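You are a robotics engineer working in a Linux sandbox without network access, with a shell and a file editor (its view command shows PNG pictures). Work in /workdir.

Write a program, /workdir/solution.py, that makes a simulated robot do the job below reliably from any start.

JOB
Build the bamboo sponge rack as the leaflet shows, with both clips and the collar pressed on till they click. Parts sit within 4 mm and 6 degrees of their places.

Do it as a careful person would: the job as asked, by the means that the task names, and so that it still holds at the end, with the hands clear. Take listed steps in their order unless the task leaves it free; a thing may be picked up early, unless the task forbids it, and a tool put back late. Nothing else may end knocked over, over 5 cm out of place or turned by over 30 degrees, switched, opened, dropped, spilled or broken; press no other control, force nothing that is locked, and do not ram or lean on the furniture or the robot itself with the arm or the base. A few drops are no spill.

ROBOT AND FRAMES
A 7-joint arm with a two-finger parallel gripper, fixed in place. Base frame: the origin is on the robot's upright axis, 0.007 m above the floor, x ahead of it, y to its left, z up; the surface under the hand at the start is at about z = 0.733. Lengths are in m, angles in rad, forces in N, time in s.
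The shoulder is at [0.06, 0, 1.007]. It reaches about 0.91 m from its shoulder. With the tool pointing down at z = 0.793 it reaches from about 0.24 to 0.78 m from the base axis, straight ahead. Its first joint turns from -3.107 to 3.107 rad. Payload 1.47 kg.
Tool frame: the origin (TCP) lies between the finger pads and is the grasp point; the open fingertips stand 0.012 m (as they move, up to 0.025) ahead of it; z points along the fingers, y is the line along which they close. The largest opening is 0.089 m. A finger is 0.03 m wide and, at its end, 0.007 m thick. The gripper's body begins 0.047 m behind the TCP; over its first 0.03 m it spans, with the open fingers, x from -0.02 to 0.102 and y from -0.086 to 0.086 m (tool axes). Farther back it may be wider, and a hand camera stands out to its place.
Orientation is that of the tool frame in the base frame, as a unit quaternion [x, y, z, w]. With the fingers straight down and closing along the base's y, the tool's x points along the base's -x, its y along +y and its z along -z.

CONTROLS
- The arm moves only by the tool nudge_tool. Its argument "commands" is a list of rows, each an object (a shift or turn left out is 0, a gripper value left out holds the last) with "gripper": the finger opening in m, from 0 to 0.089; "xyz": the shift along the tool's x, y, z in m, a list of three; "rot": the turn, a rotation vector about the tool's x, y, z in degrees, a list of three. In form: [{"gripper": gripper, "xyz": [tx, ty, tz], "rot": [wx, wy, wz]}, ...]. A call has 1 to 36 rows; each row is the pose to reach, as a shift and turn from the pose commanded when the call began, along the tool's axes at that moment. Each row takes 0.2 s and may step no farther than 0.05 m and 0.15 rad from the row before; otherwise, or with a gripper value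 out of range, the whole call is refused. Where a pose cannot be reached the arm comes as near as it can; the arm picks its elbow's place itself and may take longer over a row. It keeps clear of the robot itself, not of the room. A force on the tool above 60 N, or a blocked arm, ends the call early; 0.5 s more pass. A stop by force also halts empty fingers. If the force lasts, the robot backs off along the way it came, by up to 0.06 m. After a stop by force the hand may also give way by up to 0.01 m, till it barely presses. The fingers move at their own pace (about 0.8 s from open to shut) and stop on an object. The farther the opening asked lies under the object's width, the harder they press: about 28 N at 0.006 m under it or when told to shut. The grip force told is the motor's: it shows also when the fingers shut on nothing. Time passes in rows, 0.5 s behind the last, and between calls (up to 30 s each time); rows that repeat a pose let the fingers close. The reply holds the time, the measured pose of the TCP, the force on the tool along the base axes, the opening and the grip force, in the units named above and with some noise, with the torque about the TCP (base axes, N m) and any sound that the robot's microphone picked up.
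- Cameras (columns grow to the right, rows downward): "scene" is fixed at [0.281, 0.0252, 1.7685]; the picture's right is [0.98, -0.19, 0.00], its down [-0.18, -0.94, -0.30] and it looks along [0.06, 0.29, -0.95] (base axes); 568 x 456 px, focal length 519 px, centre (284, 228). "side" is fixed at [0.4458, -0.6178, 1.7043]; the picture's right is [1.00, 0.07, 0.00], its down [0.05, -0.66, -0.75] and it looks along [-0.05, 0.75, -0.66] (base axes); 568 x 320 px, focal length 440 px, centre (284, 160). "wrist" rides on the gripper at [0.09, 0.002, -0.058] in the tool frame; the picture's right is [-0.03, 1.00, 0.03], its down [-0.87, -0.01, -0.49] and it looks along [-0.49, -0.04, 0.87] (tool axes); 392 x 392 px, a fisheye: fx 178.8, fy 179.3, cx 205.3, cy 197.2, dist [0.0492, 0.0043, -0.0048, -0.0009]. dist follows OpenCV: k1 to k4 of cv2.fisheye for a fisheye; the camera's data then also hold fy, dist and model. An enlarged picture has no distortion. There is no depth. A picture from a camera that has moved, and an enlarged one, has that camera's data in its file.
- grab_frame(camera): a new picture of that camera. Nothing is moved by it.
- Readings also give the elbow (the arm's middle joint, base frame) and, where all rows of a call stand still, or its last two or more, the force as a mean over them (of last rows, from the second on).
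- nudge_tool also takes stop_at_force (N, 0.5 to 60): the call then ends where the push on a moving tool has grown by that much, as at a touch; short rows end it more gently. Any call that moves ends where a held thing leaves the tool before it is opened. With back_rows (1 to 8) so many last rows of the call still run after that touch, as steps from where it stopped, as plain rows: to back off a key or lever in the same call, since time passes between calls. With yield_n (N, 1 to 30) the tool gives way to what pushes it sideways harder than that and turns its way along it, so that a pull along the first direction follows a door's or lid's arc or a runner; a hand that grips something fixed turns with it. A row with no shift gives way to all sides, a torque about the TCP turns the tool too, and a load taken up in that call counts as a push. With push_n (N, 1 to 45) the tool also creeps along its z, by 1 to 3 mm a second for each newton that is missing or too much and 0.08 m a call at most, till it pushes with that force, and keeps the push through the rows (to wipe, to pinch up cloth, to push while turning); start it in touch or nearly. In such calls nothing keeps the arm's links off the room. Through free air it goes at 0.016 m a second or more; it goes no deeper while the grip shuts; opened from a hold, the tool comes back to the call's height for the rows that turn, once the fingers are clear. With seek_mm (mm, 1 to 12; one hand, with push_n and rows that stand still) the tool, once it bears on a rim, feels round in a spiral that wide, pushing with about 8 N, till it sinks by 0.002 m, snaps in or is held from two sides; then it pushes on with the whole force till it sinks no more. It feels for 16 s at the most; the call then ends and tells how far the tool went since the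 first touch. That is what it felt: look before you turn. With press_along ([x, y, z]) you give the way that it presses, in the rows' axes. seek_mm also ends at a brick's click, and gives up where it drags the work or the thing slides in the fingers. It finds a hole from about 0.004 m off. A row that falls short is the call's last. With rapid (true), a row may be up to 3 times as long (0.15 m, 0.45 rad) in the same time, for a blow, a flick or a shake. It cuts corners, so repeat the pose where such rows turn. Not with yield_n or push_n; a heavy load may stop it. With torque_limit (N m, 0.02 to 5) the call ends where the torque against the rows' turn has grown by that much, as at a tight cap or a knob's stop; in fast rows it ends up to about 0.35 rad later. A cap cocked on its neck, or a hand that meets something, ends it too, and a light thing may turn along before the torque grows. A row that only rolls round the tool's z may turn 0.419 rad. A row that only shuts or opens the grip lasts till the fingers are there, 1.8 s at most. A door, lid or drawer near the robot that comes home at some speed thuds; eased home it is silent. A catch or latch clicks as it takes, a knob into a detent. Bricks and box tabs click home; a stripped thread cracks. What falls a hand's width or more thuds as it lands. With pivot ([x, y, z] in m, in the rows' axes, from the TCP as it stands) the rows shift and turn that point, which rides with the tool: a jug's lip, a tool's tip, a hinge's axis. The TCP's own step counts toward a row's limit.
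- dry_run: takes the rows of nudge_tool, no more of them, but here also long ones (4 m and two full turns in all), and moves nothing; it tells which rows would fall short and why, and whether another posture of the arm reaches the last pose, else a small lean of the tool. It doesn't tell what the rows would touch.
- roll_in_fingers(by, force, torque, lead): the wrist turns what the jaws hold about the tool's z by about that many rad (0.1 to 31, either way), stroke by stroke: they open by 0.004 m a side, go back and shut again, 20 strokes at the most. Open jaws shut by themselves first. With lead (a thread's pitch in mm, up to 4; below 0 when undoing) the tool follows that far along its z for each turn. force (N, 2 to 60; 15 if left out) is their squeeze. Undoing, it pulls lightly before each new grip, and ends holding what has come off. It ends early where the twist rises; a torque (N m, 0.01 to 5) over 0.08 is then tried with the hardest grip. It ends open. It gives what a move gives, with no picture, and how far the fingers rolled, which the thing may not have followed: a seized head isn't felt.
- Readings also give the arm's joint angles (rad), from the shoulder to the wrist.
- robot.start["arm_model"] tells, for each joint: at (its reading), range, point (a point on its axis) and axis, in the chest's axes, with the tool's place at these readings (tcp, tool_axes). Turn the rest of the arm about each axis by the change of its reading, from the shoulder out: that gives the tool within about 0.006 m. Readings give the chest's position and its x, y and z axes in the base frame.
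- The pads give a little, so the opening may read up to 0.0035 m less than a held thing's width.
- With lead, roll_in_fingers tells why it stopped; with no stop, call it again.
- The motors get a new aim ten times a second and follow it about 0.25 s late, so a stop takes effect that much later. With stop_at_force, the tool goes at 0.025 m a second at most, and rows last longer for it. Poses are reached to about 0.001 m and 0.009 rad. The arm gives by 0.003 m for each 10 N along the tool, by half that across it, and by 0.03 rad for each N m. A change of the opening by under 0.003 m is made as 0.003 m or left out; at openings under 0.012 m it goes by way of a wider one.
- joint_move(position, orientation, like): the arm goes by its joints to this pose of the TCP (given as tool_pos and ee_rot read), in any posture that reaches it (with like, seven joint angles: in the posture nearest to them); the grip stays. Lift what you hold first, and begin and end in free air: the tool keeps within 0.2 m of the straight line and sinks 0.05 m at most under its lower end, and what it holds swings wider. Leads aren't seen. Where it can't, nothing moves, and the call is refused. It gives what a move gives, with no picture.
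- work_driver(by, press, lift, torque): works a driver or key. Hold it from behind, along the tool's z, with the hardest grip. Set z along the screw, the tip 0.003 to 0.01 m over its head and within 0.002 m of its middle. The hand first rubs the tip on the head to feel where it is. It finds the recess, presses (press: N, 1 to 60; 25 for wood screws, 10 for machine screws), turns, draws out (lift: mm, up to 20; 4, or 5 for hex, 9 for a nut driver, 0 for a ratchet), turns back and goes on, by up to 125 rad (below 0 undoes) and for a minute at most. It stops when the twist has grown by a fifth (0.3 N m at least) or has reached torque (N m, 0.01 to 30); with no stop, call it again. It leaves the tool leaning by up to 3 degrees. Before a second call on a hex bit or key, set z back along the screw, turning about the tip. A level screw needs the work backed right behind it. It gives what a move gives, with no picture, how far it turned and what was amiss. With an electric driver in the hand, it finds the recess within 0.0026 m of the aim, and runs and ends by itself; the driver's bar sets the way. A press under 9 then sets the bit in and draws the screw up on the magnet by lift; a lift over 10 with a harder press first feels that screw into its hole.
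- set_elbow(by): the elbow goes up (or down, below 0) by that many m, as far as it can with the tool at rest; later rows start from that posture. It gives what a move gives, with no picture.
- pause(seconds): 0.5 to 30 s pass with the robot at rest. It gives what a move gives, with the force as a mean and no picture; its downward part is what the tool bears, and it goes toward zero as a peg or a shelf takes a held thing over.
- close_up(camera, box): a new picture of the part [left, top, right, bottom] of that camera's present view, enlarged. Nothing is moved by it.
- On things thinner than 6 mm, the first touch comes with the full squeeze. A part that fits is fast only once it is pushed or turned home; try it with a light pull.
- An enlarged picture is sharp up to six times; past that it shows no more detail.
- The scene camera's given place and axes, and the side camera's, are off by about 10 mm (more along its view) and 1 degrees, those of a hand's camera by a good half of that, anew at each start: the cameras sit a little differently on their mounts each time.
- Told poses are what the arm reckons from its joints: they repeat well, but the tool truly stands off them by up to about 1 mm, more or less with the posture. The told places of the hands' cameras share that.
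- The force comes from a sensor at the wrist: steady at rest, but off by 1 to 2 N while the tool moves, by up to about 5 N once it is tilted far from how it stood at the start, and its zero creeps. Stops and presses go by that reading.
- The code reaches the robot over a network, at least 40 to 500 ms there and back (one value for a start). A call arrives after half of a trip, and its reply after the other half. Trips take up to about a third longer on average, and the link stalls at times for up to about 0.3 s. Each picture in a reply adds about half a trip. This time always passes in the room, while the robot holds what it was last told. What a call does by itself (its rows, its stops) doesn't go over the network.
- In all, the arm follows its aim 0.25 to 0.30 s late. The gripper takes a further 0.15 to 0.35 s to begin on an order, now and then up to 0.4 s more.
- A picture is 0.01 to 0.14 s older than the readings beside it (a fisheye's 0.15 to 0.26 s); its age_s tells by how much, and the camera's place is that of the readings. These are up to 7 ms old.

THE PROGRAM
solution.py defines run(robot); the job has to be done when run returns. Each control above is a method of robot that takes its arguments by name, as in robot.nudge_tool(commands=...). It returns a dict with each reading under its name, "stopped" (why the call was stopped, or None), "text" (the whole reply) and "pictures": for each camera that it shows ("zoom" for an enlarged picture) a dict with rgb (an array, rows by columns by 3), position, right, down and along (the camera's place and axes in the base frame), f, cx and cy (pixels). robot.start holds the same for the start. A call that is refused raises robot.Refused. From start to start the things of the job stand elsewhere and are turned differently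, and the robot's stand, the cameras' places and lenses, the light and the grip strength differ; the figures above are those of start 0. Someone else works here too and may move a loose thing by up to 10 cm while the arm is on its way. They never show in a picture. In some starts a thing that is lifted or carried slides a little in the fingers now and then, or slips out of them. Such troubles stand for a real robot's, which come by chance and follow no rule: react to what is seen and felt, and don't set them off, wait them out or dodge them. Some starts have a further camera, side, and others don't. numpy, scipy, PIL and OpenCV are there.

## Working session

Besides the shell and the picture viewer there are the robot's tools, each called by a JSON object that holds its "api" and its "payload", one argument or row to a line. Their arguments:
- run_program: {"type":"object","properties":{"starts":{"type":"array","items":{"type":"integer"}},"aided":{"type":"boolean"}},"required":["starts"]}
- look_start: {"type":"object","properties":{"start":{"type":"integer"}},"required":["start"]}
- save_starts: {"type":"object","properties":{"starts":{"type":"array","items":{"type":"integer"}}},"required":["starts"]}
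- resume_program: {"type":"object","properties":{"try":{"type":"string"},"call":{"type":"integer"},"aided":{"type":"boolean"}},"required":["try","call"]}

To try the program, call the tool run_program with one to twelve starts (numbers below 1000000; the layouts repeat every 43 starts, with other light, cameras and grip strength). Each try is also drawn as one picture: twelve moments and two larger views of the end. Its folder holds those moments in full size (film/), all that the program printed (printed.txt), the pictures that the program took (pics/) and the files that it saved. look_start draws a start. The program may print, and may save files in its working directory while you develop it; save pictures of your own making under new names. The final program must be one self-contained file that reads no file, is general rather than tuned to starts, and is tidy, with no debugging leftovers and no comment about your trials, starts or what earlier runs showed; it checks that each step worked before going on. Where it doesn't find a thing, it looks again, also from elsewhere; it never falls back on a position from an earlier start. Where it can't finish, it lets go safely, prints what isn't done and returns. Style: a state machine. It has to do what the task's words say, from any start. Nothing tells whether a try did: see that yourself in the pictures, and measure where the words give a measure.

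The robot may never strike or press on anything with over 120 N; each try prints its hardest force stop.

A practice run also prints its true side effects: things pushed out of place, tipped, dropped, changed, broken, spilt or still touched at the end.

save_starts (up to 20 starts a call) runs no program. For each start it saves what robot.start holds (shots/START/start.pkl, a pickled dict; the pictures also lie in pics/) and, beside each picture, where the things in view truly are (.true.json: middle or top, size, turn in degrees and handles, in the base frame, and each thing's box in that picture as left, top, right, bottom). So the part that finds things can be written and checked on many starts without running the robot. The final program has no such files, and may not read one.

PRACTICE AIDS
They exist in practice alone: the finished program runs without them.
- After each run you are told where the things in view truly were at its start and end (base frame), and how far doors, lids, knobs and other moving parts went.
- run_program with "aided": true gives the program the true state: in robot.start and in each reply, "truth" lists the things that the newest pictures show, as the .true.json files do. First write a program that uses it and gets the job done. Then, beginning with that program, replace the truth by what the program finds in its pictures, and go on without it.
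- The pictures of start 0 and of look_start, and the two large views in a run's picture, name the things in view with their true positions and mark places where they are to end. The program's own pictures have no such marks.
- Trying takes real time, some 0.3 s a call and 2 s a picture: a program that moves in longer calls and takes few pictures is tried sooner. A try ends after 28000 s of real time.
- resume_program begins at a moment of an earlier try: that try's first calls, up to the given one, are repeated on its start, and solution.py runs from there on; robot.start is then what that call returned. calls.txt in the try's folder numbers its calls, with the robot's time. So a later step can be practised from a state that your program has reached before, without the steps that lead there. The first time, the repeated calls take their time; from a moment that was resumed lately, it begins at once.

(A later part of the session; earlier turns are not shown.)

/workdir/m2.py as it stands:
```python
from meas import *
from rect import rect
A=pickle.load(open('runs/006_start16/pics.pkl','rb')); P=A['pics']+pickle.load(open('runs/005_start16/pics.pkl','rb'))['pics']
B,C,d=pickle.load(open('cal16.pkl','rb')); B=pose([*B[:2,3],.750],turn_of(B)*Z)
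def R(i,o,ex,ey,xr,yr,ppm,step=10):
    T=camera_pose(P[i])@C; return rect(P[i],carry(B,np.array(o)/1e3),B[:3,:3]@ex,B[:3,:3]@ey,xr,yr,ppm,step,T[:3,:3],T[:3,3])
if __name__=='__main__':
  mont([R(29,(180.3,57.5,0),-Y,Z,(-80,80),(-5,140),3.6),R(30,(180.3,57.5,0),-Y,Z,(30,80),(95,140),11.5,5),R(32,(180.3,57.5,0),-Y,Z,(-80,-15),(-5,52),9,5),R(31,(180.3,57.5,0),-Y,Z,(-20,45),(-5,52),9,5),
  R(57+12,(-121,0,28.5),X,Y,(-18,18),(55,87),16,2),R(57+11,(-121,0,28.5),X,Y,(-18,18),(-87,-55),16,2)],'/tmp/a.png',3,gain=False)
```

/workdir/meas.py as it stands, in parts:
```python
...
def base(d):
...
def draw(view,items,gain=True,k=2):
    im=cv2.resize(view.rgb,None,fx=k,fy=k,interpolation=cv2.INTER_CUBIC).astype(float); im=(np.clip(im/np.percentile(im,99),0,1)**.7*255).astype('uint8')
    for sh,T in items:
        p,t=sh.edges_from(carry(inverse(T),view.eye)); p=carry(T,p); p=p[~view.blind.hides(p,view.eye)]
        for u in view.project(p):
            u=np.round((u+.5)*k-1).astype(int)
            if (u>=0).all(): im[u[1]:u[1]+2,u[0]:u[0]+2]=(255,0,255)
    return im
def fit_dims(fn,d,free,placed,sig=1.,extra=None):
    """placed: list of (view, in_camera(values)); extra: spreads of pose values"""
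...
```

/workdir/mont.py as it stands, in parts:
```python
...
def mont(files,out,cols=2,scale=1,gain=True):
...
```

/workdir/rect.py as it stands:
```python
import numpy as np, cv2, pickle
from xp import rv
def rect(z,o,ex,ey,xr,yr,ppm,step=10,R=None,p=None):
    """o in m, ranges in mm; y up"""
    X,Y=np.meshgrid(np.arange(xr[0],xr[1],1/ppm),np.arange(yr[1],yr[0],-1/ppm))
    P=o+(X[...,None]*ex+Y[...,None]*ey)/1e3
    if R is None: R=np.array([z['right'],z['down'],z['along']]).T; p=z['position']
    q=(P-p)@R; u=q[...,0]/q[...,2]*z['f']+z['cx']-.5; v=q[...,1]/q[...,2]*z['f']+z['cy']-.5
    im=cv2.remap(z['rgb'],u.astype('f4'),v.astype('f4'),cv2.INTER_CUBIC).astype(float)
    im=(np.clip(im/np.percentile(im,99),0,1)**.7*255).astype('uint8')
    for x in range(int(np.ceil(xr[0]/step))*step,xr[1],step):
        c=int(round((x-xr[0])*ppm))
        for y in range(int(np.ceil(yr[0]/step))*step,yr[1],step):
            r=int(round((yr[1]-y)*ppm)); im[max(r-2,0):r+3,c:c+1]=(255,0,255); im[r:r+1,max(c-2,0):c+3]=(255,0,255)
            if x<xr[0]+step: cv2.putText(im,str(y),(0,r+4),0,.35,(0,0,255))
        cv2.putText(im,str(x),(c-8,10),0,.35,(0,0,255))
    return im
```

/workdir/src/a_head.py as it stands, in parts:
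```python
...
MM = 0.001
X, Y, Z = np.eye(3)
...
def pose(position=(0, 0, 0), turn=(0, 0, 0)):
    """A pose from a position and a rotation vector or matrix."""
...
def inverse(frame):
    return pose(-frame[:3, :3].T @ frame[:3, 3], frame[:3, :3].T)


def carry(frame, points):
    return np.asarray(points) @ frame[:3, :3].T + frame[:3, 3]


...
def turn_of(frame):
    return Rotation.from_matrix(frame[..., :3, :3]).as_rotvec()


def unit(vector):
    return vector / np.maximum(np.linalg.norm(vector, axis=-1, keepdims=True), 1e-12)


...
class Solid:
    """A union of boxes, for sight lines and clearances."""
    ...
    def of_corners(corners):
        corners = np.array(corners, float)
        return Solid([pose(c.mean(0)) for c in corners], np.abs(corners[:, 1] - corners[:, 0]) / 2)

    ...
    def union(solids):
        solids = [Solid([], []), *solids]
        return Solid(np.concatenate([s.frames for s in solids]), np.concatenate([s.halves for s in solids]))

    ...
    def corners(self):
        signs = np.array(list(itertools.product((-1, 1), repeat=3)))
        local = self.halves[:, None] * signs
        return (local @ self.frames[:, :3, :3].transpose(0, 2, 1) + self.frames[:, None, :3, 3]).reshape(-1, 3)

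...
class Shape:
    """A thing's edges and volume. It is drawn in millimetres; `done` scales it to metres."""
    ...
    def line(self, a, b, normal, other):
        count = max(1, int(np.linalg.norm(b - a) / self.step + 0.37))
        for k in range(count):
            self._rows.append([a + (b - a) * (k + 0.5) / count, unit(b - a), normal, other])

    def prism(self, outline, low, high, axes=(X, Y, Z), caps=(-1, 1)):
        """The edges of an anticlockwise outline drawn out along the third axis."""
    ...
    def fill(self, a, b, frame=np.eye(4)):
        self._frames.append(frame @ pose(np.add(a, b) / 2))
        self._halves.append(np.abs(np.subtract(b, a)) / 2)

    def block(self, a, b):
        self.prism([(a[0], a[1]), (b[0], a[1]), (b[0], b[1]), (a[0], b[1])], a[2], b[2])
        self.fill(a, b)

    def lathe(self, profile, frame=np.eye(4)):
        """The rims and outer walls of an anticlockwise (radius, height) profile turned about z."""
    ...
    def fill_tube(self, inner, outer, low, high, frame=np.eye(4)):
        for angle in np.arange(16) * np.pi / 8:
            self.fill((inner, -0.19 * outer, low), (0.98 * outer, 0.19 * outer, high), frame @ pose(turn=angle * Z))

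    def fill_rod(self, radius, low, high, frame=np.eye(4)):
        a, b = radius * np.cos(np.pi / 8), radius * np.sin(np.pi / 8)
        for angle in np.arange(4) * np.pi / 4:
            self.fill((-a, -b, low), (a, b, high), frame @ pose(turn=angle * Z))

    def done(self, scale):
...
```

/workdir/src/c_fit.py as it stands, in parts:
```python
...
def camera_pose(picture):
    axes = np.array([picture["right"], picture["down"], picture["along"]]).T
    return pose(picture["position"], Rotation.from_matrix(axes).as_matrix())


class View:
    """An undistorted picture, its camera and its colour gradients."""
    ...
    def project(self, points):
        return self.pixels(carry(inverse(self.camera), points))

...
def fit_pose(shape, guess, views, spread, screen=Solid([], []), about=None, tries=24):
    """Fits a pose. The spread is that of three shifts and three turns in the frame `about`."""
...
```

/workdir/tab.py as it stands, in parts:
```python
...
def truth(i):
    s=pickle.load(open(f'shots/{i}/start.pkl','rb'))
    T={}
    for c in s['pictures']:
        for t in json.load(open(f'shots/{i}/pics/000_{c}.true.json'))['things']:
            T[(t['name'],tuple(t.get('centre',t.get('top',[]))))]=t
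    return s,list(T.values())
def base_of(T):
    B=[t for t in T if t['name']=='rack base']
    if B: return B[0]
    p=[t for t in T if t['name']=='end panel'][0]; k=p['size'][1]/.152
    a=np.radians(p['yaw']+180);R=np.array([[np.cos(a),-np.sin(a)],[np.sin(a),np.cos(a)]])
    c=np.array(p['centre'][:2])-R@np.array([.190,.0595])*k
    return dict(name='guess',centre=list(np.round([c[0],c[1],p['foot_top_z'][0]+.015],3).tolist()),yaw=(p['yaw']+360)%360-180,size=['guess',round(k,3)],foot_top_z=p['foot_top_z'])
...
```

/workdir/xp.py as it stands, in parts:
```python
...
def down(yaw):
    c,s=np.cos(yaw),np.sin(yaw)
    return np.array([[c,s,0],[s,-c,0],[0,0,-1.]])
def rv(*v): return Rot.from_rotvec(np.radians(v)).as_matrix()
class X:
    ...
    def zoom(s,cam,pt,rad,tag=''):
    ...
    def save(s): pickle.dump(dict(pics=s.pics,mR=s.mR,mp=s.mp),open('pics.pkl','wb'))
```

View /tmp/a.png

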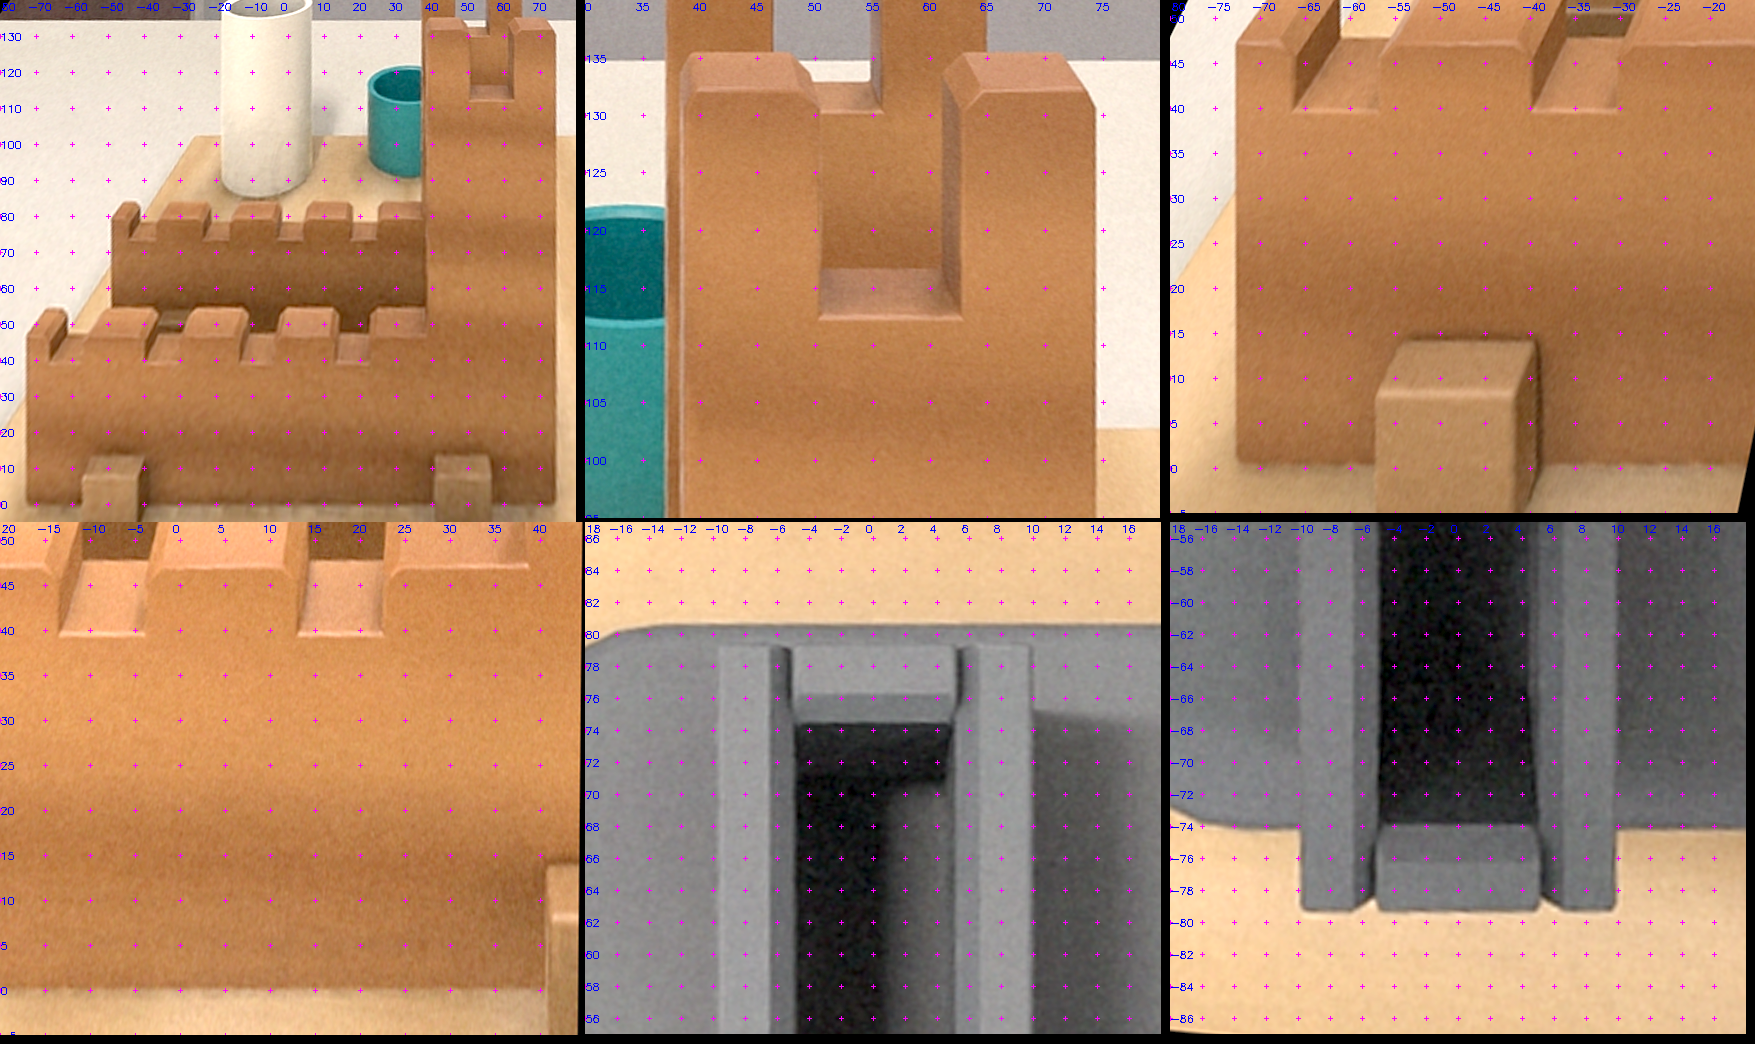

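```bash
cd /workdir; cat > m3.py <<'E'
from m2 import *
def panel(d):
    s=Shape(2.5); L,T,a,nb,nw,c,H=[d[k] for k in 'L T a nb nw c H'.split()]; fc,fw,c2=d['fc'],d['fw'],d['c2']
    o=[(-L,0),(L,0),(L,H-c2),(L-c2,H),(fc+fw+c2,H),(fc+fw,H-c2),(fc+fw,d['fb']),(fc-fw,d['fb']),(fc-fw,H-c2),(fc-fw-c2,H),(d['p'],H),(d['p'],a)]
    last=L
    for k in (3,2,1,0):
        y=d['n0']+k*d['np']; o+=[(y+nw+c,a),(y+nw,a-c),(y+nw,nb),(y-nw,nb),(y-nw,a-c),(y-nw-c,a)]; s.fill((-T,y+nw+c/2,nb),(T,last,a));last=y-nw-c/2
    s.fill((-T,-L,nb),(T,last,a))
    s.prism(o+[(-L,a)],-T,T,(Y,Z,X)); s.fill((-T,-L,0),(T,L,nb)); s.fill((-T,d['p'],0),(T,L,d['fb'])); s.fill((-T,d['p'],0),(T,fc-fw,H-c2)); s.fill((-T,fc+fw,0),(T,L,H-c2))
    return s.done(1)
def slat(d):
    s=Shape(2.5); L,T,H,n,w,nd,c=[d[k] for k in 'L T H n w nd c'.split()]
    o=[(-L,-H)]
    for x in (-n,n): o+=[(x-w-c,-H),(x-w,c-H),(x-w,nd-H),(x+w,nd-H),(x+w,c-H),(x+w+c,-H)]
    s.prism(o+[(L,-H),(L,H),(-L,H)],-T,T,(X,Z,Y)); s.fill((-L,-T,nd-H),(L,T,H)); s.fill((-n+w+1,-T,-H),(n-w-1,T,H))
    for g in (-1,1): s.fill((g*(n+w+1),-T,-H),(g*L,T,H))
    return s.done(1)
def rail(d):
    s=Shape(2.5); L,r,Rr,k,c=[d[k] for k in 'L r R k c'.split()]; f=pose(turn=Y*np.pi/2)
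    s.lathe([(0,-L),(Rr,-L),(Rr,-k),(r,-k),(r,k),(Rr,k),(Rr,L),(0,L)],f); s.fill_rod(r,-L,L,f); s.fill_rod(Rr,-L,-k,f); s.fill_rod(Rr,k,L,f); return s.done(1)
def cup(d):
    s=Shape(2.5); s.lathe([(0,-d['H']),(d['R'],-d['H']),(d['R'],0),(d['r'],0),(d['r'],3-d['H'])]); s.fill_tube(d['r'],d['R'],-d['H'],0); s.fill_rod(d['r'],-d['H'],3-d['H']); return s.done(1)
def collar(d):
    s=Shape(2.5); s.lathe([(0,-d['H']),(d['p'],-d['H']),(d['p'],-d['h']),(d['R'],-d['h']),(d['R'],0),(d['r2'],0),(d['r'],-d['c']),(d['r'],-d['H']),(20,-d['H'])]); s.fill_tube(d['r2'],d['R'],-d['h'],0); s.fill_tube(d['r'],d['p'],-d['H'],-d['c']); return s.done(1)
def clip(d):
    s=Shape(2); s.block((-d['W'],-d['L'],-d['H']),(d['W'],d['L'],0)); return s.done(1)
def go(fn,d,T,ids,sp,sig=.7):
    V=[View(P[i],camera_pose(P[i])@C) for i in ids]
    T,f=fit_pose(fn(d),B@T,V,sp,tries=60)
    keys=[];idx=[]
    for v in V:
        k=[i for i,e in enumerate(keys) if np.linalg.norm(e-v.eye)<.0006]
        if not k: keys.append(v.eye);k=[len(keys)-1]
        idx.append(6+6*k[0])
    def mk(v,k): return lambda x: inverse(v.camera@pose(x[k:k+3],x[k+3:k+6]))@T@pose(x[:3],x[3:6])
    pl=[(v,mk(v,k)) for v,k in zip(V,idx)]
    print(fn.__name__,f.supports,end=' ')
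    d,x=fit_dims(fn,d,list(d),pl,sig,np.r_[[.001]*3,[.004]*3,([.0002]*3+[.001]*3)*len(keys)])
    Q=inverse(B)@T@pose(x[:3],x[3:6]); print('   at',Q[:3,3]*1e3,np.degrees(turn_of(Q)))
    return [draw(v,[(fn(d),v.camera@ic(x))],k=1) for v,ic in pl]
def W(x,y,z,yaw,roll=0): return pose(np.array([x,y,z])/1e3,np.radians(yaw)*Z)@pose(turn=np.radians(roll)*X)
if __name__=='__main__':
  sp=[.001,.001,.0007,.002,.002,.01]; I=[]
  I+=go(panel,dict(L=73.5,T=4.7,a=47.1,nb=39.6,nw=4.8,c=1.6,H=132.3,fc=55.7,fw=6.2,c2=1.8,fb=112.3,p=37.6,n0=-62.6,np=26.5),W(185,57.3,0,180),[29,30,31,32,57+13,57+16,57+17,48],sp,.4)[:1]
  I+=go(slat,dict(L=97.7,T=4.3,H=10.4,n=80.6,w=5.3,nd=7.6,c=1.8),W(26,174,-7.5,177,90),[35,36,37,57+18,20],[.002,.002,.0007,.002,.002,.02])[:2]
  I+=go(rail,dict(L=99.7,r=5.7,R=8.5,k=90,c=1),W(-344.5,8.5,8.3,90),[38,39,40,57+21,57+22],sp)[1:2]
  I+=go(cup,dict(H=90,R=23.7,r=20.8),W(333.5,101.5,90,0),[45,29,57+13],sp)[:1]
  I+=go(cup,dict(H=40,R=23.7,r=20.8),W(349.5,24.5,40,0),[44,46,29],sp)[1:2]
  I+=go(collar,dict(H=17,R=23.7,h=10.5,p=20,r=11.5,r2=14.7,c=3),W(309.5,-95,17,0),[34,43],sp,1.5)[:1]
  I+=go(clip,dict(H=15.2,W=9,L=22.3),W(192.5,-79.5,15.2,29),[33,24,21,48],sp)[:1]
  go(clip,dict(H=15.2,W=9,L=22.3),W(62,-120,15.2,-120),[42,20,24,21],sp)
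  mont(I,'/tmp/a.png',4,gain=False)
E
python3 m3.py
```

```text
panel [0.61 0.58 0.52 0.51 0.58 0.49 0.49 0.62] support 0.65 {'L': 73.67, 'T': 4.7, 'a': 47.0, 'nb': 39.4, 'nw': 4.59, 'c': 1.91, 'H': 132.47, 'fc': 55.74, 'fw': 6.22, 'c2': 1.65, 'fb': 112.59, 'p': 37.74, 'n0': -62.72, 'np': 26.58}
   at [185.08  56.93  -0.4 ] [   0.25    0.12 -179.97]
slat [0.75 0.34 0.33 0.63 0.38] support 0.69 {'L': 97.48, 'T': 4.12, 'H': 10.32, 'n': 80.64, 'w': 5.48, 'nd': 7.52, 'c': 1.86}
   at [ 26.64 174.3   -7.42] [  3.2  125.83 125.66]
rail [0.45 0.55 0.54 0.47 0.67] support 0.58 {'L': 98.3, 'r': 4.62, 'R': 9.28, 'k': 90.27, 'c': 1.0}
   at [-344.07    9.48    6.96] [ 0.21 -0.21 89.86]
cup [0.6  0.52 0.46] support 0.65 {'H': 89.03, 'R': 23.88, 'r': 21.31}
   at [334.98  99.69  89.54] [0.01 0.04 0.  ]
cup [0.55 0.61 0.23] support 0.59 {'H': 38.52, 'R': 23.78, 'r': 20.35}
   at [350.47  22.84  38.86] [-0.04 -0.24 -0.  ]
collar [0.47 0.35] support 0.84 {'H': 16.55, 'R': 24.12, 'h': 9.52, 'p': 19.61, 'r': 12.26, 'r2': 15.09, 'c': 2.86}
   at [308.89 -96.63  17.21] [-0.01 -0.07 -0.  ]
clip [0.42 0.45 0.3  0.39] support 0.7 {'H': 14.81, 'W': 8.63, 'L': 21.78}
   at [192.37 -80.58  14.33] [ 0.45 -0.18 28.69]
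clip [0.43 0.66 0.46 0.  ] support 0.74 {'H': 14.68, 'W': 8.64, 'L': 21.8}
   at [  61.36 -120.07   14.52] [   0.05   -0.03 -120.44]
```

View /tmp/a.png

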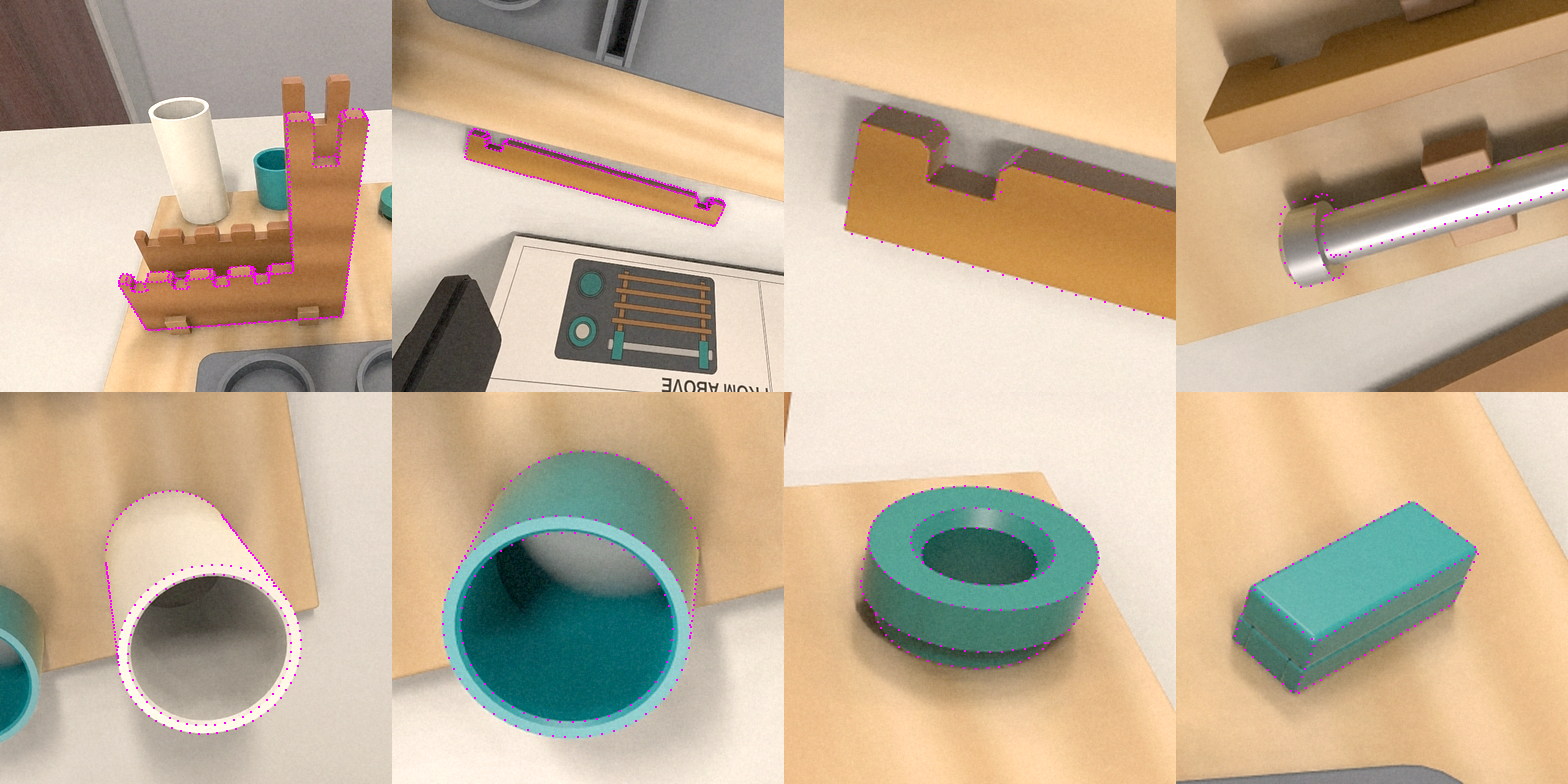

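```bash
cd /workdir; cat > src/d_kin.py <<'E'
# ------------------------------------------------------------------------------------- kinematics

class Kinematics:
    """Forward and inverse kinematics, for many postures at once."""

    def __init__(self, start):
        model = start["arm_model"]
        self.home = np.array(model["at"])
        self.limits = np.array(model["range"])
        self.axes = unit(np.array(model["axis"]))
        self.points = np.array(model["point"]) + start["chest position"]
        self.shoulder = self.points[0]
        axes = Rotation.from_matrix(np.array(model["tool_axes"]).T).as_matrix()
        self.tool = pose(np.add(model["tcp"], start["chest position"]), axes)
        self.skews = np.array([np.cross(np.eye(3), axis) for axis in self.axes])

    def forward(self, joints):
        """Tool poses, and each joint's axis and a point on it."""
        frames = np.tile(np.eye(4), (len(joints), 1, 1))
        step = frames.copy()
        axes, points = [], []
        for angles, axis, point, skew in zip(joints.T[..., None, None] - self.home[:, None, None, None],
                                             self.axes, self.points, self.skews):
            axes.append(frames[:, :3, :3] @ axis)
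            points.append(frames[:, :3, :3] @ point + frames[:, :3, 3])
            step[:, :3, :3] = np.eye(3) + np.sin(angles) * skew + (1 - np.cos(angles)) * (skew @ skew)
            step[:, :3, 3] = point - step[:, :3, :3] @ point
            frames = frames @ step
        return frames @ self.tool, np.stack(axes, 1), np.stack(points, 1)

    def follow(self, goals, joints, rounds=14):
        """The postures near the given ones that reach the goals, and their room to any limit (-1: no reach)."""
        joints = np.array(np.broadcast_to(joints, (len(goals), 7)))
        for _ in range(rounds):
            tools, axes, points = self.forward(joints)
            miss = np.c_[goals[:, :3, 3] - tools[:, :3, 3],
                         0.3 * turn_of(goals[:, :3, :3] @ tools[:, :3, :3].transpose(0, 2, 1))]
            rates = np.concatenate([np.cross(axes, tools[:, None, :3, 3] - points), 0.3 * axes], 2)
            rates[:, 2] = 0
            step = (rates @ np.linalg.solve(rates.transpose(0, 2, 1) @ rates + 1e-4 * np.eye(6), miss[..., None]))[..., 0]
            joints += step / np.maximum(1, np.abs(step).max(1, keepdims=True) / 0.5)
            joints[:, 3] = np.maximum(joints[:, 3], 0.4)
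        room = np.minimum(joints - self.limits[:, 0], self.limits[:, 1] - joints).min(1)
        room = np.minimum(room, joints[:, 3] - 0.4)
        return joints, np.where(np.linalg.norm(miss, axis=1) < MM, room, -1)

    def solve(self, goals, swivel=0.0):
        """Elbow-up postures for the goals, and their room to any limit."""
        wrist = goals[:, :3, 3] - 0.25 * goals[:, :3, 2] - self.shoulder
        joints = np.tile([0, 0.4, swivel, 1.6, 0, 1.1, 0], (len(goals), 1))
        joints[:, 0] = np.arctan2(wrist[:, 1], wrist[:, 0]) - 0.7 * swivel
        rest = self.forward(joints)[0][:, :3, :3].transpose(0, 2, 1) @ goals[:, :3, :3]
        joints[:, 6] = np.arctan2(rest[:, 1, 0] - rest[:, 0, 1], rest[:, 0, 0] + rest[:, 1, 1])
        joints = self.follow(goals, joints)[0]
        joints[:, ::2] = (joints[:, ::2] + np.pi) % (2 * np.pi) - np.pi
        return self.follow(goals, joints, 3)


E
cat > solution.py <<'E'
import sys; sys.path.insert(0,'/workdir')
import xp
from xp import down,rv,time
exec(open('/workdir/src/a_head.py').read()); exec(open('/workdir/src/d_kin.py').read())
def run(robot):
    x=xp.X(robot); a=np.radians(-46.82); B=np.array([.421,.428,.750]); Rb=rv(0,0,-46.82)
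    W=lambda *p: B+Rb@np.array(p)/1e3
    D=np.radians; K=Kinematics(robot.start)
    def jm(p,R):
        q,room=K.solve(pose(p,R)[None]); t=time.time(); t0=x.r['time_s']; q0=np.array(x.r['joint angles'])
        try: r=robot.joint_move(position=list(map(float,p)),orientation=Rotation.from_matrix(R).as_quat().tolist(),like=q[0].tolist())
        except robot.Refused as e: print('refused',e,q,room); return
        x.r,x.p,x.R=r,np.array(p),R
        print('jm real',round(time.time()-t,1),'sim',round(r['time_s']-t0,1),'maxdq',np.abs(q[0]-q0).max().round(2),room.round(2),q[0].round(2),(r['joint angles']-q[0]).round(3),np.round(1e3*(r['tool_pos']-x.p),1),r['ft_force'],r['stopped'])
    jm(W(0,-20,300),down(a+D(90))@rv(0,90,0))
    for g in (.089,.05,.012):
        x.go(g=g); x.zoom('scene',x.p-x.R[:,2]*.06,.10,'hand'); x.zoom('side',x.p-x.R[:,2]*.06,.10,'hand')
    jm(x.p,x.R@rv(0,0,90)); x.zoom('scene',x.p-x.R[:,2]*.07+x.R[:,0]*.03,.11,'hand')
    jm(W(0,0,200),down(a+D(90))@rv(0,20,0))
    for g in (.089,.05,.025,.012):
        x.go(g=g); x.zoom('wrist',x.p+x.R[:,2]*.01,.02+g/2,'finger')
    R=down(a+D(-120.44+90))
    jm(W(61.4,-120,120),R); x.go(g=.035)
    x.zoom('wrist',W(61.4,-120,8),.04,'clip')
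    x.go(W(61.4,-120,60))
    x.go(W(61.4,-120,10),stop_at_force=4); print(x.r['text'])
    x.go(); x.go(W(61.4,-120,29))
    x.go(g=.010); x.go()
    x.go(W(61.4,-120,100)); x.zoom('wrist',x.p+x.R[:,2]*.02,.035,'held')
    jm(W(0,-20,300),down(a+D(90)))
    jm(W(0,20,480),down(a+D(90))@rv(0,150,0))
    x.zoom('scene',x.p+x.R[:,2]*.02,.05,'under');x.zoom('side',x.p+x.R[:,2]*.02,.05,'under')
    jm(W(0,20,480),x.R@rv(0,0,90))
    x.zoom('scene',x.p+x.R[:,2]*.02,.05,'under');x.zoom('side',x.p+x.R[:,2]*.02,.05,'under')
    x.save()
E
```

```text
(no output)
```

{"api": "run_program", "payload": {
  "starts": [16],
  "aided": true
}}

```text
start 16: the program ran to its end; ended at 44 s after 39 calls; force stops 0; side effects: rack clip0 is still touched; picture: runs/007_start16/film.png
truly, at the start (base frame, m): end panel middle [0.589, 0.332, 0.816], turned 133.0 degrees; end panel middle [0.622, 0.298, 0.816], turned 133.0 degrees; slat middle [0.217, 0.462, 0.76], turned -46.0 degrees; slat middle [0.566, 0.528, 0.743], turned 130.0 degrees; slat middle [0.177, 0.758, 0.743], turned 55.0 degrees; slat middle [0.219, 0.657, 0.76], turned -137.0 degrees; cloth rail middle [0.192, 0.686, 0.758], turned -137.0 degrees; brush holder middle [0.722, 0.253, 0.795], turned 131.0 degrees; scourer holder middle [0.677, 0.189, 0.77], turned -69.0 degrees; rail clip middle [0.375, 0.301, 0.757], turned -167.0 degrees; rail clip middle [0.494, 0.233, 0.757], turned -18.0 degrees; brush collar middle [0.562, 0.137, 0.758], turned -40.0 degrees
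truly, at the end (base frame, m): end panel middle [0.589, 0.332, 0.816], turned 133.0 degrees; end panel middle [0.622, 0.298, 0.816], turned 133.0 degrees; slat middle [0.217, 0.462, 0.76], turned -46.0 degrees; slat middle [0.566, 0.528, 0.743], turned 130.0 degrees; slat middle [0.177, 0.758, 0.743], turned 55.0 degrees; slat middle [0.219, 0.657, 0.76], turned -137.0 degrees; cloth rail middle [0.192, 0.686, 0.758], turned -137.0 degrees; brush holder middle [0.722, 0.253, 0.795], turned 131.0 degrees; scourer holder middle [0.677, 0.189, 0.77], turned -69.0 degrees; rail clip middle [0.407, 0.415, 1.028], turned -47.0 degrees; rail clip middle [0.494, 0.233, 0.757], turned -18.0 degrees; brush collar middle [0.562, 0.137, 0.758], turned -40.0 degrees; rack base middle [0.421, 0.428, 0.765], turned -47.0 degrees; rack parts board middle [0.428, 0.435, 0.752], turned -47.0 degrees; rack leaflet middle [0.566, 0.746, 0.871], turned -43.0 degrees
real 0.6 d [ 0.  0. 60.] err [ 0.3  0.1 -0.7] [3. 0. 1.] [0.723, 0.155, 0.038, 2.361, -0.009, 0.625, 2.114] [-0.2, 0.5, -0.1] 0.0347 0.0  
t 32.0 real 2.0 d [ 0.  0. 50.] err [-0.3 -0.3 13.6] [3. 0. 3.] [0.724, 0.244, 0.037, 2.375, -0.016, 0.52, 2.119] [-0.2, -0.4, 0.6] 0.0347 0.0 stopped in row 2: the force on the tool changed by as much as was asked; the commanded pose now lies on the row's line, as far along as the tool got {'stopped in row 2': "the force on the tool changed by as much as was asked; the commanded pose now lies on the row's line, as far along as the tool got"}
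time_s: 32.0
tool_pos: [0.3752, 0.3008, 0.7736]
ee_rot: [0.782, -0.623, -0.001, -0.001]
ft_force: [-0.2, -0.4, 0.6]
ft_torque: [0.01, -0.02, 0.02]
grip_width: 0.0347
finger_force: 0.0
joint angles: [0.724, 0.244, 0.037, 2.375, -0.016, 0.52, 2.119]
elbow: [0.1498, 0.0819, 1.2789]
joints allow a turn about the tool's z of: [1.047, -5.934]
chest position: [-0.0, 0.0002, 1.0069]
chest axes: [[1.0, 0.0, 0.0], [0.0, 1.0, 0.0], [0.0, 0.0, 1.0]]
stopped in row 2: the force on the tool changed by as much as was asked; the commanded pose now lies on the row's line, as far along as the tool got
t 33.0 real 1.9 d [0. 0. 0.] err [-0.1  0.2  0. ] [-1. -2. -0.] [0.724, 0.244, 0.037, 2.375, -0.016, 0.52, 2.119] [-0.2, -0.2, 0.1] 0.0347 0.4  {'mean force': [-0.26, -0.2, 0.2]}
t 34.1 real 1.3 d [-0.2 -0.4 -5.4] err [0.1 0.1 0.1] [-1. -2. -0.] [0.724, 0.23, 0.037, 2.375, -0.014, 0.536, 2.119] [-0.1, 0.2, -0.3] 0.0347 0.1  
t 35.5 real 1.3 d [0. 0. 0.] err [0.2 0.2 0.2] [-1. -2. -0.] [0.724, 0.23, 0.037, 2.374, -0.014, 0.536, 2.119] [-0.1, 0.2, -0.3] 0.018 20.8  {'mean force': [-0.15, 0.12, -0.25]}
t 36.6 real 1.6 d [0. 0. 0.] err [0.2 0.1 0.2] [-1. -2. -0.] [0.724, 0.23, 0.037, 2.374, -0.014, 0.536, 2.119] [-0.1, 0.1, -0.3] 0.018 19.7  {'mean force': [-0.13, 0.13, -0.22]}
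t 37.9 real 1.5 d [ -0.2  -0.  -71. ] err [0.5 0.2 0.6] [-1. -2. -0.] [0.719, 0.061, 0.044, 2.335, -0.003, 0.744, 2.11] [0.0, 0.4, 0.0] 0.018 20.0  
jm real 3.3 sim 3.7 maxdq 1.99 [1.14] [ 0.87  0.21  0.    1.54 -0.    1.39  0.12] [-0.094  0.004  0.112 -0.003 -0.03   0.003  0.022] [-0.2  0.1 -0.1] [-0.4, 0.4, -0.2] None
refused it found no way there; nothing moved [[ 0.89225405  0.75382899  0.          1.66653275  0.07299814 -1.90027322
  -0.09643691]] [-0.24221322]
refused it found no way there; nothing moved [[ 8.66028736e-01  6.36284081e-01  0.00000000e+00  4.00000000e-01
  -1.31383813e-04  2.04757786e+00  1.68312523e+00]] [-1.]
```

```bash
cd /workdir; grep -e ^jm -e ^ref runs/007_start16/printed.txt | head -4; cat > m4.py <<'E'
from m3 import *
d.update(h=11.6,he=11.6,hr=11.6,H=29,c=1.45,cz=1.45,wi=5.2,li=74.3,rh=23,rc=1)
sh=base(d); Cs={}
for cam in ('scene','side'):
    V=[View(p,camera_pose(p)) for p in P[:6] if p['cam']==cam]
    T,f=fit_pose(sh,B,V[:1],[.015,.015,.02,.005,.005,.02],tries=400)
    T,f=fit_pose(sh,T,V,[.001,.001,.01,.01,.01,.005],tries=40); Cs[cam]=B@inverse(T); print(f.supports,(inverse(B)@T)[:3,3])
Q=pickle.load(open('runs/007_start16/pics.pkl','rb')); H=Q['pics']; M=pose(Q['mp'],Q['mR'])
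from xp import down,rv
tool=pose(carry(B,[0,-.02,.3]),down(np.radians(-46.82+90))@rv(0,90,0)); t2=tool@pose(turn=Z*np.pi/2)
def RH(i,tool,o,ex,ey,xr,yr,ppm,step=10):
    T=Cs[H[i]['cam']]@camera_pose(H[i]) if H[i]['cam']!='wrist' else tool@M@C
    return rect(H[i],carry(tool,np.array(o)/1e3),tool[:3,:3]@ex,tool[:3,:3]@ey,xr,yr,ppm,step,T[:3,:3],T[:3,3])
I=[RH(i,tool,(15,0,0),-Y,Z,(-95,95),(-140,40),3) for i in (0,4)]+[RH(6,t2,(0,-12,0),-X,Z,(-120,70),(-140,40),3)]
I+=[RH(7,np.eye(4),(0,44.4,0),X,Z,(-30,30),(-35,25),8,5),RH(9,np.eye(4),(15,0,0),Y,Z,(-35,35),(-25,35),8,5),R(39,(-344.3,8.5,8),Y,-X,(50,110),(-25,25),9,5)]
mont(I,'/tmp/a.png',3,gain=False); print((M@C)[:3,3],M[:3,3])
E
python3 m4.py
```

```text
refused it found no way there; nothing moved [[ 0.99281357  0.24541576  0.          2.59503091  0.24984034 -1.27864693
jm real 1.2 sim 3.5 maxdq 1.28 [0.93] [ 0.11 -0.52  0.    2.23 -0.    1.43 -1.46] [ 0.003  0.003 -0.005 -0.002  0.     0.002 -0.   ] [ 0.1 -0.3 -0.2] [0.0, 0.2, -0.2] None
jm real 1.5 sim 3.5 maxdq 1.64 [1.06] [ 0.88  0.1   0.    2.09 -0.08  0.6   0.18] [-0.128 -0.     0.133 -0.002 -0.023  0.003  0.019] [-0.5  0.2  0.1] [0.0, 0.0, 0.3] None
jm real 1.5 sim 3.7 maxdq 1.91 [0.85] [ 0.76  0.02  0.    2.31 -0.    0.8   2.11] [-0.034  0.     0.035  0.001  0.    -0.003 -0.   ] [0.2 0.1 0. ] [-0.1, 0.5, -0.1] None
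[0.63 0.69 0.71] [-0.02  0.    0.01]
[0.68 0.71 0.71] [-0.   -0.01 -0.01]
[ 0.09  0.   -0.05] [ 0.09  0.   -0.06]/workdir/rect.py:10: RuntimeWarning: invalid value encountered in divide
  im=(np.clip(im/np.percentile(im,99),0,1)**.7*255).astype('uint8')
/workdir/rect.py:10: RuntimeWarning: invalid value encountered in cast
  im=(np.clip(im/np.percentile(im,99),0,1)**.7*255).astype('uint8')
```

View /tmp/a.png

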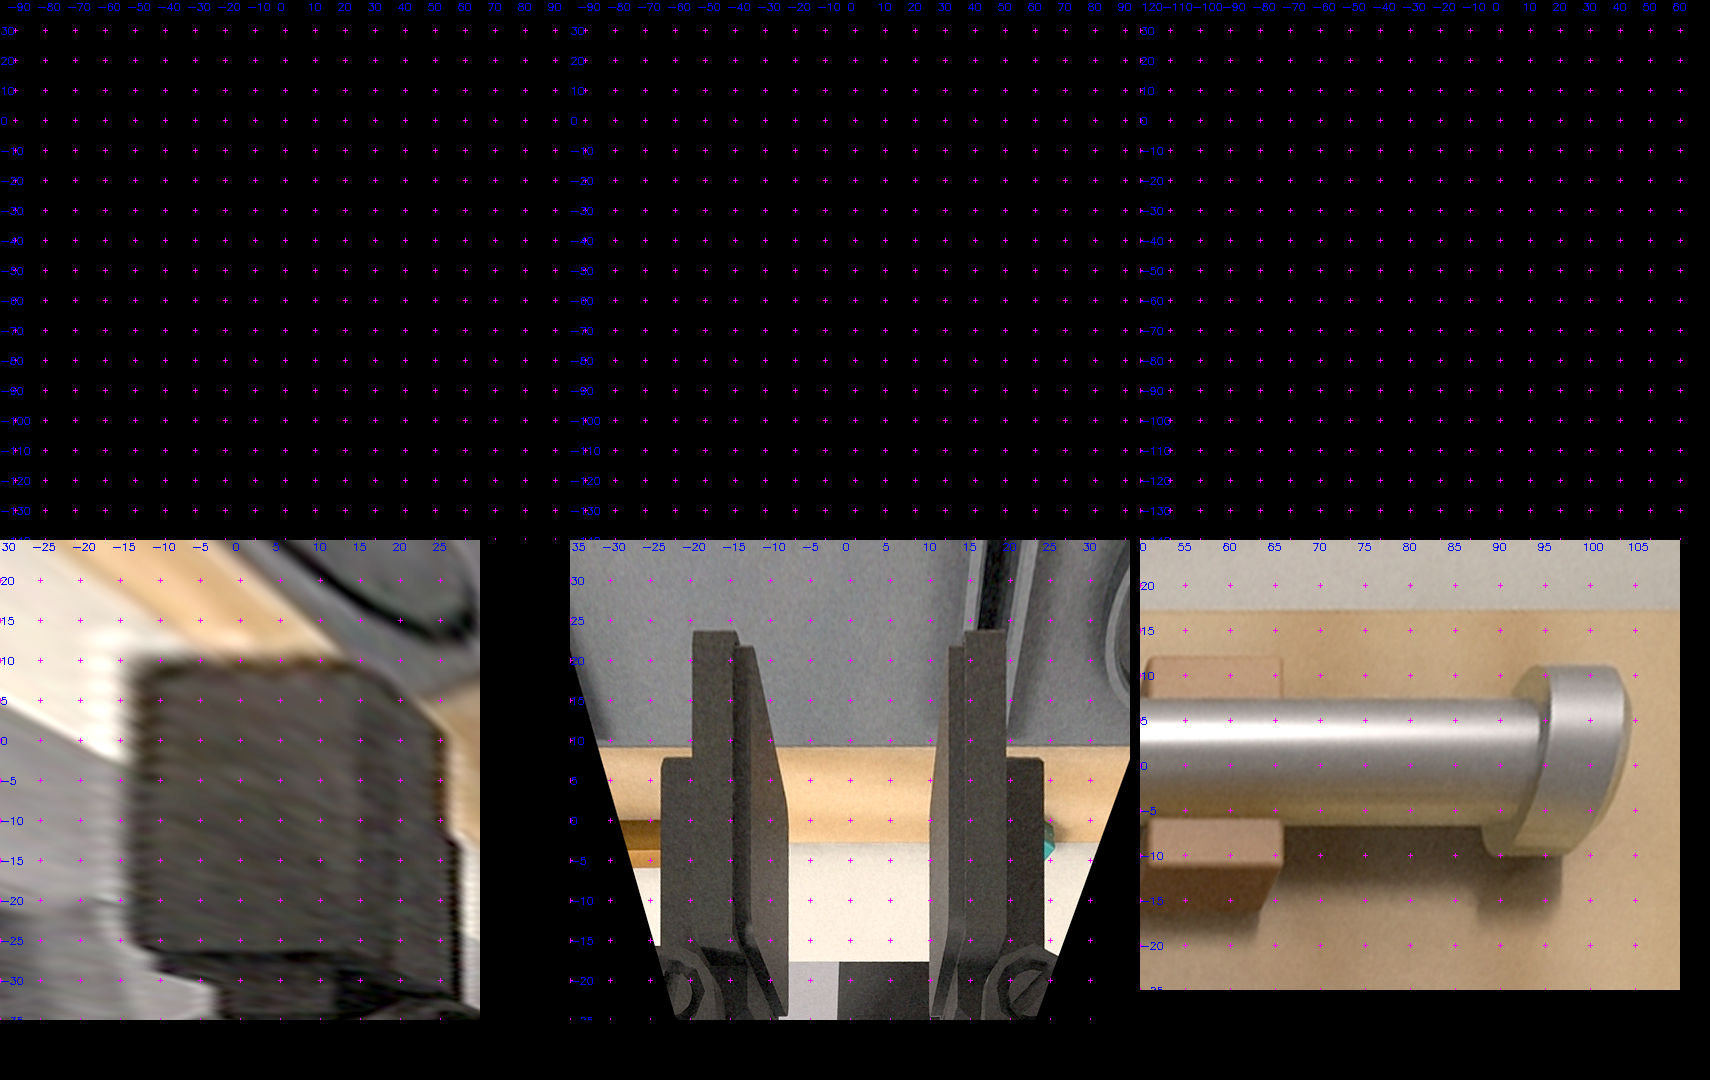

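```bash
cd /workdir; cat > m5.py <<'E'
exec(open('m4.py').read().split("from xp import")[0])
def board(d):
    s=Shape(4); s.block((-d['L'],d['y']-d['W'],-d['t']),(d['L'],d['y']+d['W'],0))
    for g in(-1,1):
      for h in(-1,1):
        for k in range(5):
            c=np.array([d['sx']-k*d['sp']+g*(d['so']+(k==4)*1.5),d['sy']+h*d['sd'],0]); s.block(c-[d['sw'],d['sl'],0],c+[d['sw'],d['sl'],d['sh']])
        for k in range(2):
            c=np.array([d['px']+k*d['pp']+g*d['po'],d['py']+h*d['pd'],0]); s.block(c-[d['pw'],d['pl'],0],c+[d['pw'],d['pl'],d['ph']])
    return s.done(1)
sp=[.0003,.0003,.0007,.001,.001,.001]
I=go(board,dict(L=370,W=142,y=9,t=11.6,sx=-185,sp=39.8,so=7.6,sy=9,sd=47.5,sw=2.8,sl=7.5,sh=7.5,px=185,pp=47.4,po=8,py=57,pd=47.5,pw=2.8,pl=7.5,ph=14.4),W(0,0,-.5,0),[41,22,29,38,25,28,57+21,20,23,35],sp,.7)[:3]
ids=[i for i,p in enumerate(P) if (p['tag']=='base' or i in(57+14,57+18,29)) and p['cam']=='wrist']
go(base,d,W(0,0,0,0),ids,sp,.1)
def hand(w,mount):
    tip=12+np.sqrt(55**2-(35.5-(89-w)/2)**2)-42.04; h=w/2
    b=[[(-22,-45,-77),(22,45,-47)],[(-40,-55,-150),(40,55,-77)],[(-66,-22,-145),(-38,22,-90)],[(-48,-48,-290),(48,48,-150)]]
    for s in(-1,1): b+=[[(-16,s*h,tip-16),(16,s*(h+7.2),tip)],[(-16,s*h,tip-38),(16,s*(h+11.5),tip-16)],[(-16,s*h,tip-46),(16,s*(h+20),tip-38)],[(-18,s*h,tip-56),(18,s*(h+34),tip-46)],[(-18,s*h,-100),(18,s*max(h+42,58),tip-56)]]
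    return Solid.union([Solid.of_corners(np.array(b)*MM),Solid([mount@pose((0,0,-.012))],[[.012]*3])])
from xp import down,rv
s0=pickle.load(open('shots/16/start.pkl','rb')); t0=pose(s0['tool_pos'],Rotation.from_quat(s0['ee_rot']).as_matrix())
for i,w,t in((1,88.7,t0),(5,12,t0),(6,12,t0@pose(turn=Z*np.pi/2))):
    v=View(H[i],Cs[H[i]['cam']]@camera_pose(H[i])); im=draw(v,[],k=2)
    c=(v.project(hand(w,M@C).at(t).corners()).reshape(-1,8,2)*2).astype(int)
    for b in c:
        for j,k in itertools.combinations(range(8),2):
            if bin(j^k).count('1')==1: cv2.line(im,tuple(b[j].tolist()),tuple(b[k].tolist()),(255,0,255))
    I.append(im[:640,250:900] if i!=6 else im[150:790,250:900])
mont(I,'/tmp/a.png',3,gain=False); print((M@C)[:3,3]*1e3)
import json,glob
from tab import truth,base_of
o=[]
for i in list(range(20))+list(range(43,63)):
    s,T=truth(i); b=base_of(T); a=np.radians(b['yaw']);R_=np.array([[np.cos(a),np.sin(a)],[-np.sin(a),np.cos(a)]])
    o+=[(i%43,*np.round(1e3*R_@(np.array(t['centre'][:2])-b['centre'][:2])).tolist(),t['yaw']-b['yaw'],t['size'][0]) for t in T if 'leaflet' in t['name']]
print(sorted(o))
E
python3 m5.py
```

```text
[0.63 0.69 0.71] [-0.02  0.    0.01]
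[0.68 0.71 0.71] [-0.   -0.01 -0.01]
board [0.39 0.45 0.27 0.4  0.38 0.52 0.41 0.27 0.47 0.75] support 0.47 {'L': 369.55, 'W': 142.17, 'y': 8.98, 't': 11.6, 'sx': -184.86, 'sp': 39.75, 'so': 7.57, 'sy': 9.06, 'sd': 47.52, 'sw': 2.56, 'sl': 7.57, 'sh': 6.54, 'px': 184.59, 'pp': 47.31, 'po': 6.8, 'py': 56.88, 'pd': 47.53, 'pw': 3.0, 'pl': 7.45, 'ph': 14.23}
   at [-0.08  0.33 -1.2 ] [ 0.1   0.   -0.06]
base [0.5  0.62 0.62 0.56 0.48 0.53 0.58 0.65 0.75 0.69 0.6  0.63 0.57 0.6  0.55 0.56 0.59 0.6  0.73 0.58 0.53 0.58 0.57 0.62 0.49] support 0.64 {'L': 146.64, 'W': 84.96, 'cr': 10.67, 'h': 11.99, 'he': 11.73, 'hr': 11.82, 'H': 28.65, 'wi': 5.21, 'wo': 9.76, 'c': -0.14, 'cz': 1.45, 'li': 74.37, 'lo': 79.28, 'x0': -121.16, 'x1': 40.12, 'rx': 106.59, 'ry': 40.81, 'ro': 28.46, 'ri': 24.26, 'rc': 0.21, 'rh': 22.61}
   at [ 0.02 -0.    0.25] [ 0.01 -0.04 -0.01]
[ 86.75   3.85 -53.52]
[(0, 33.0, 351.0, -2.0, 0.42), (1, -56.0, 343.0, -12.0, 0.42), (6, 27.0, 321.0, 4.0, 0.42), (14, 41.0, 349.0, -13.0, 0.42), (17, -23.0, 304.0, -7.0, 0.42)]
```

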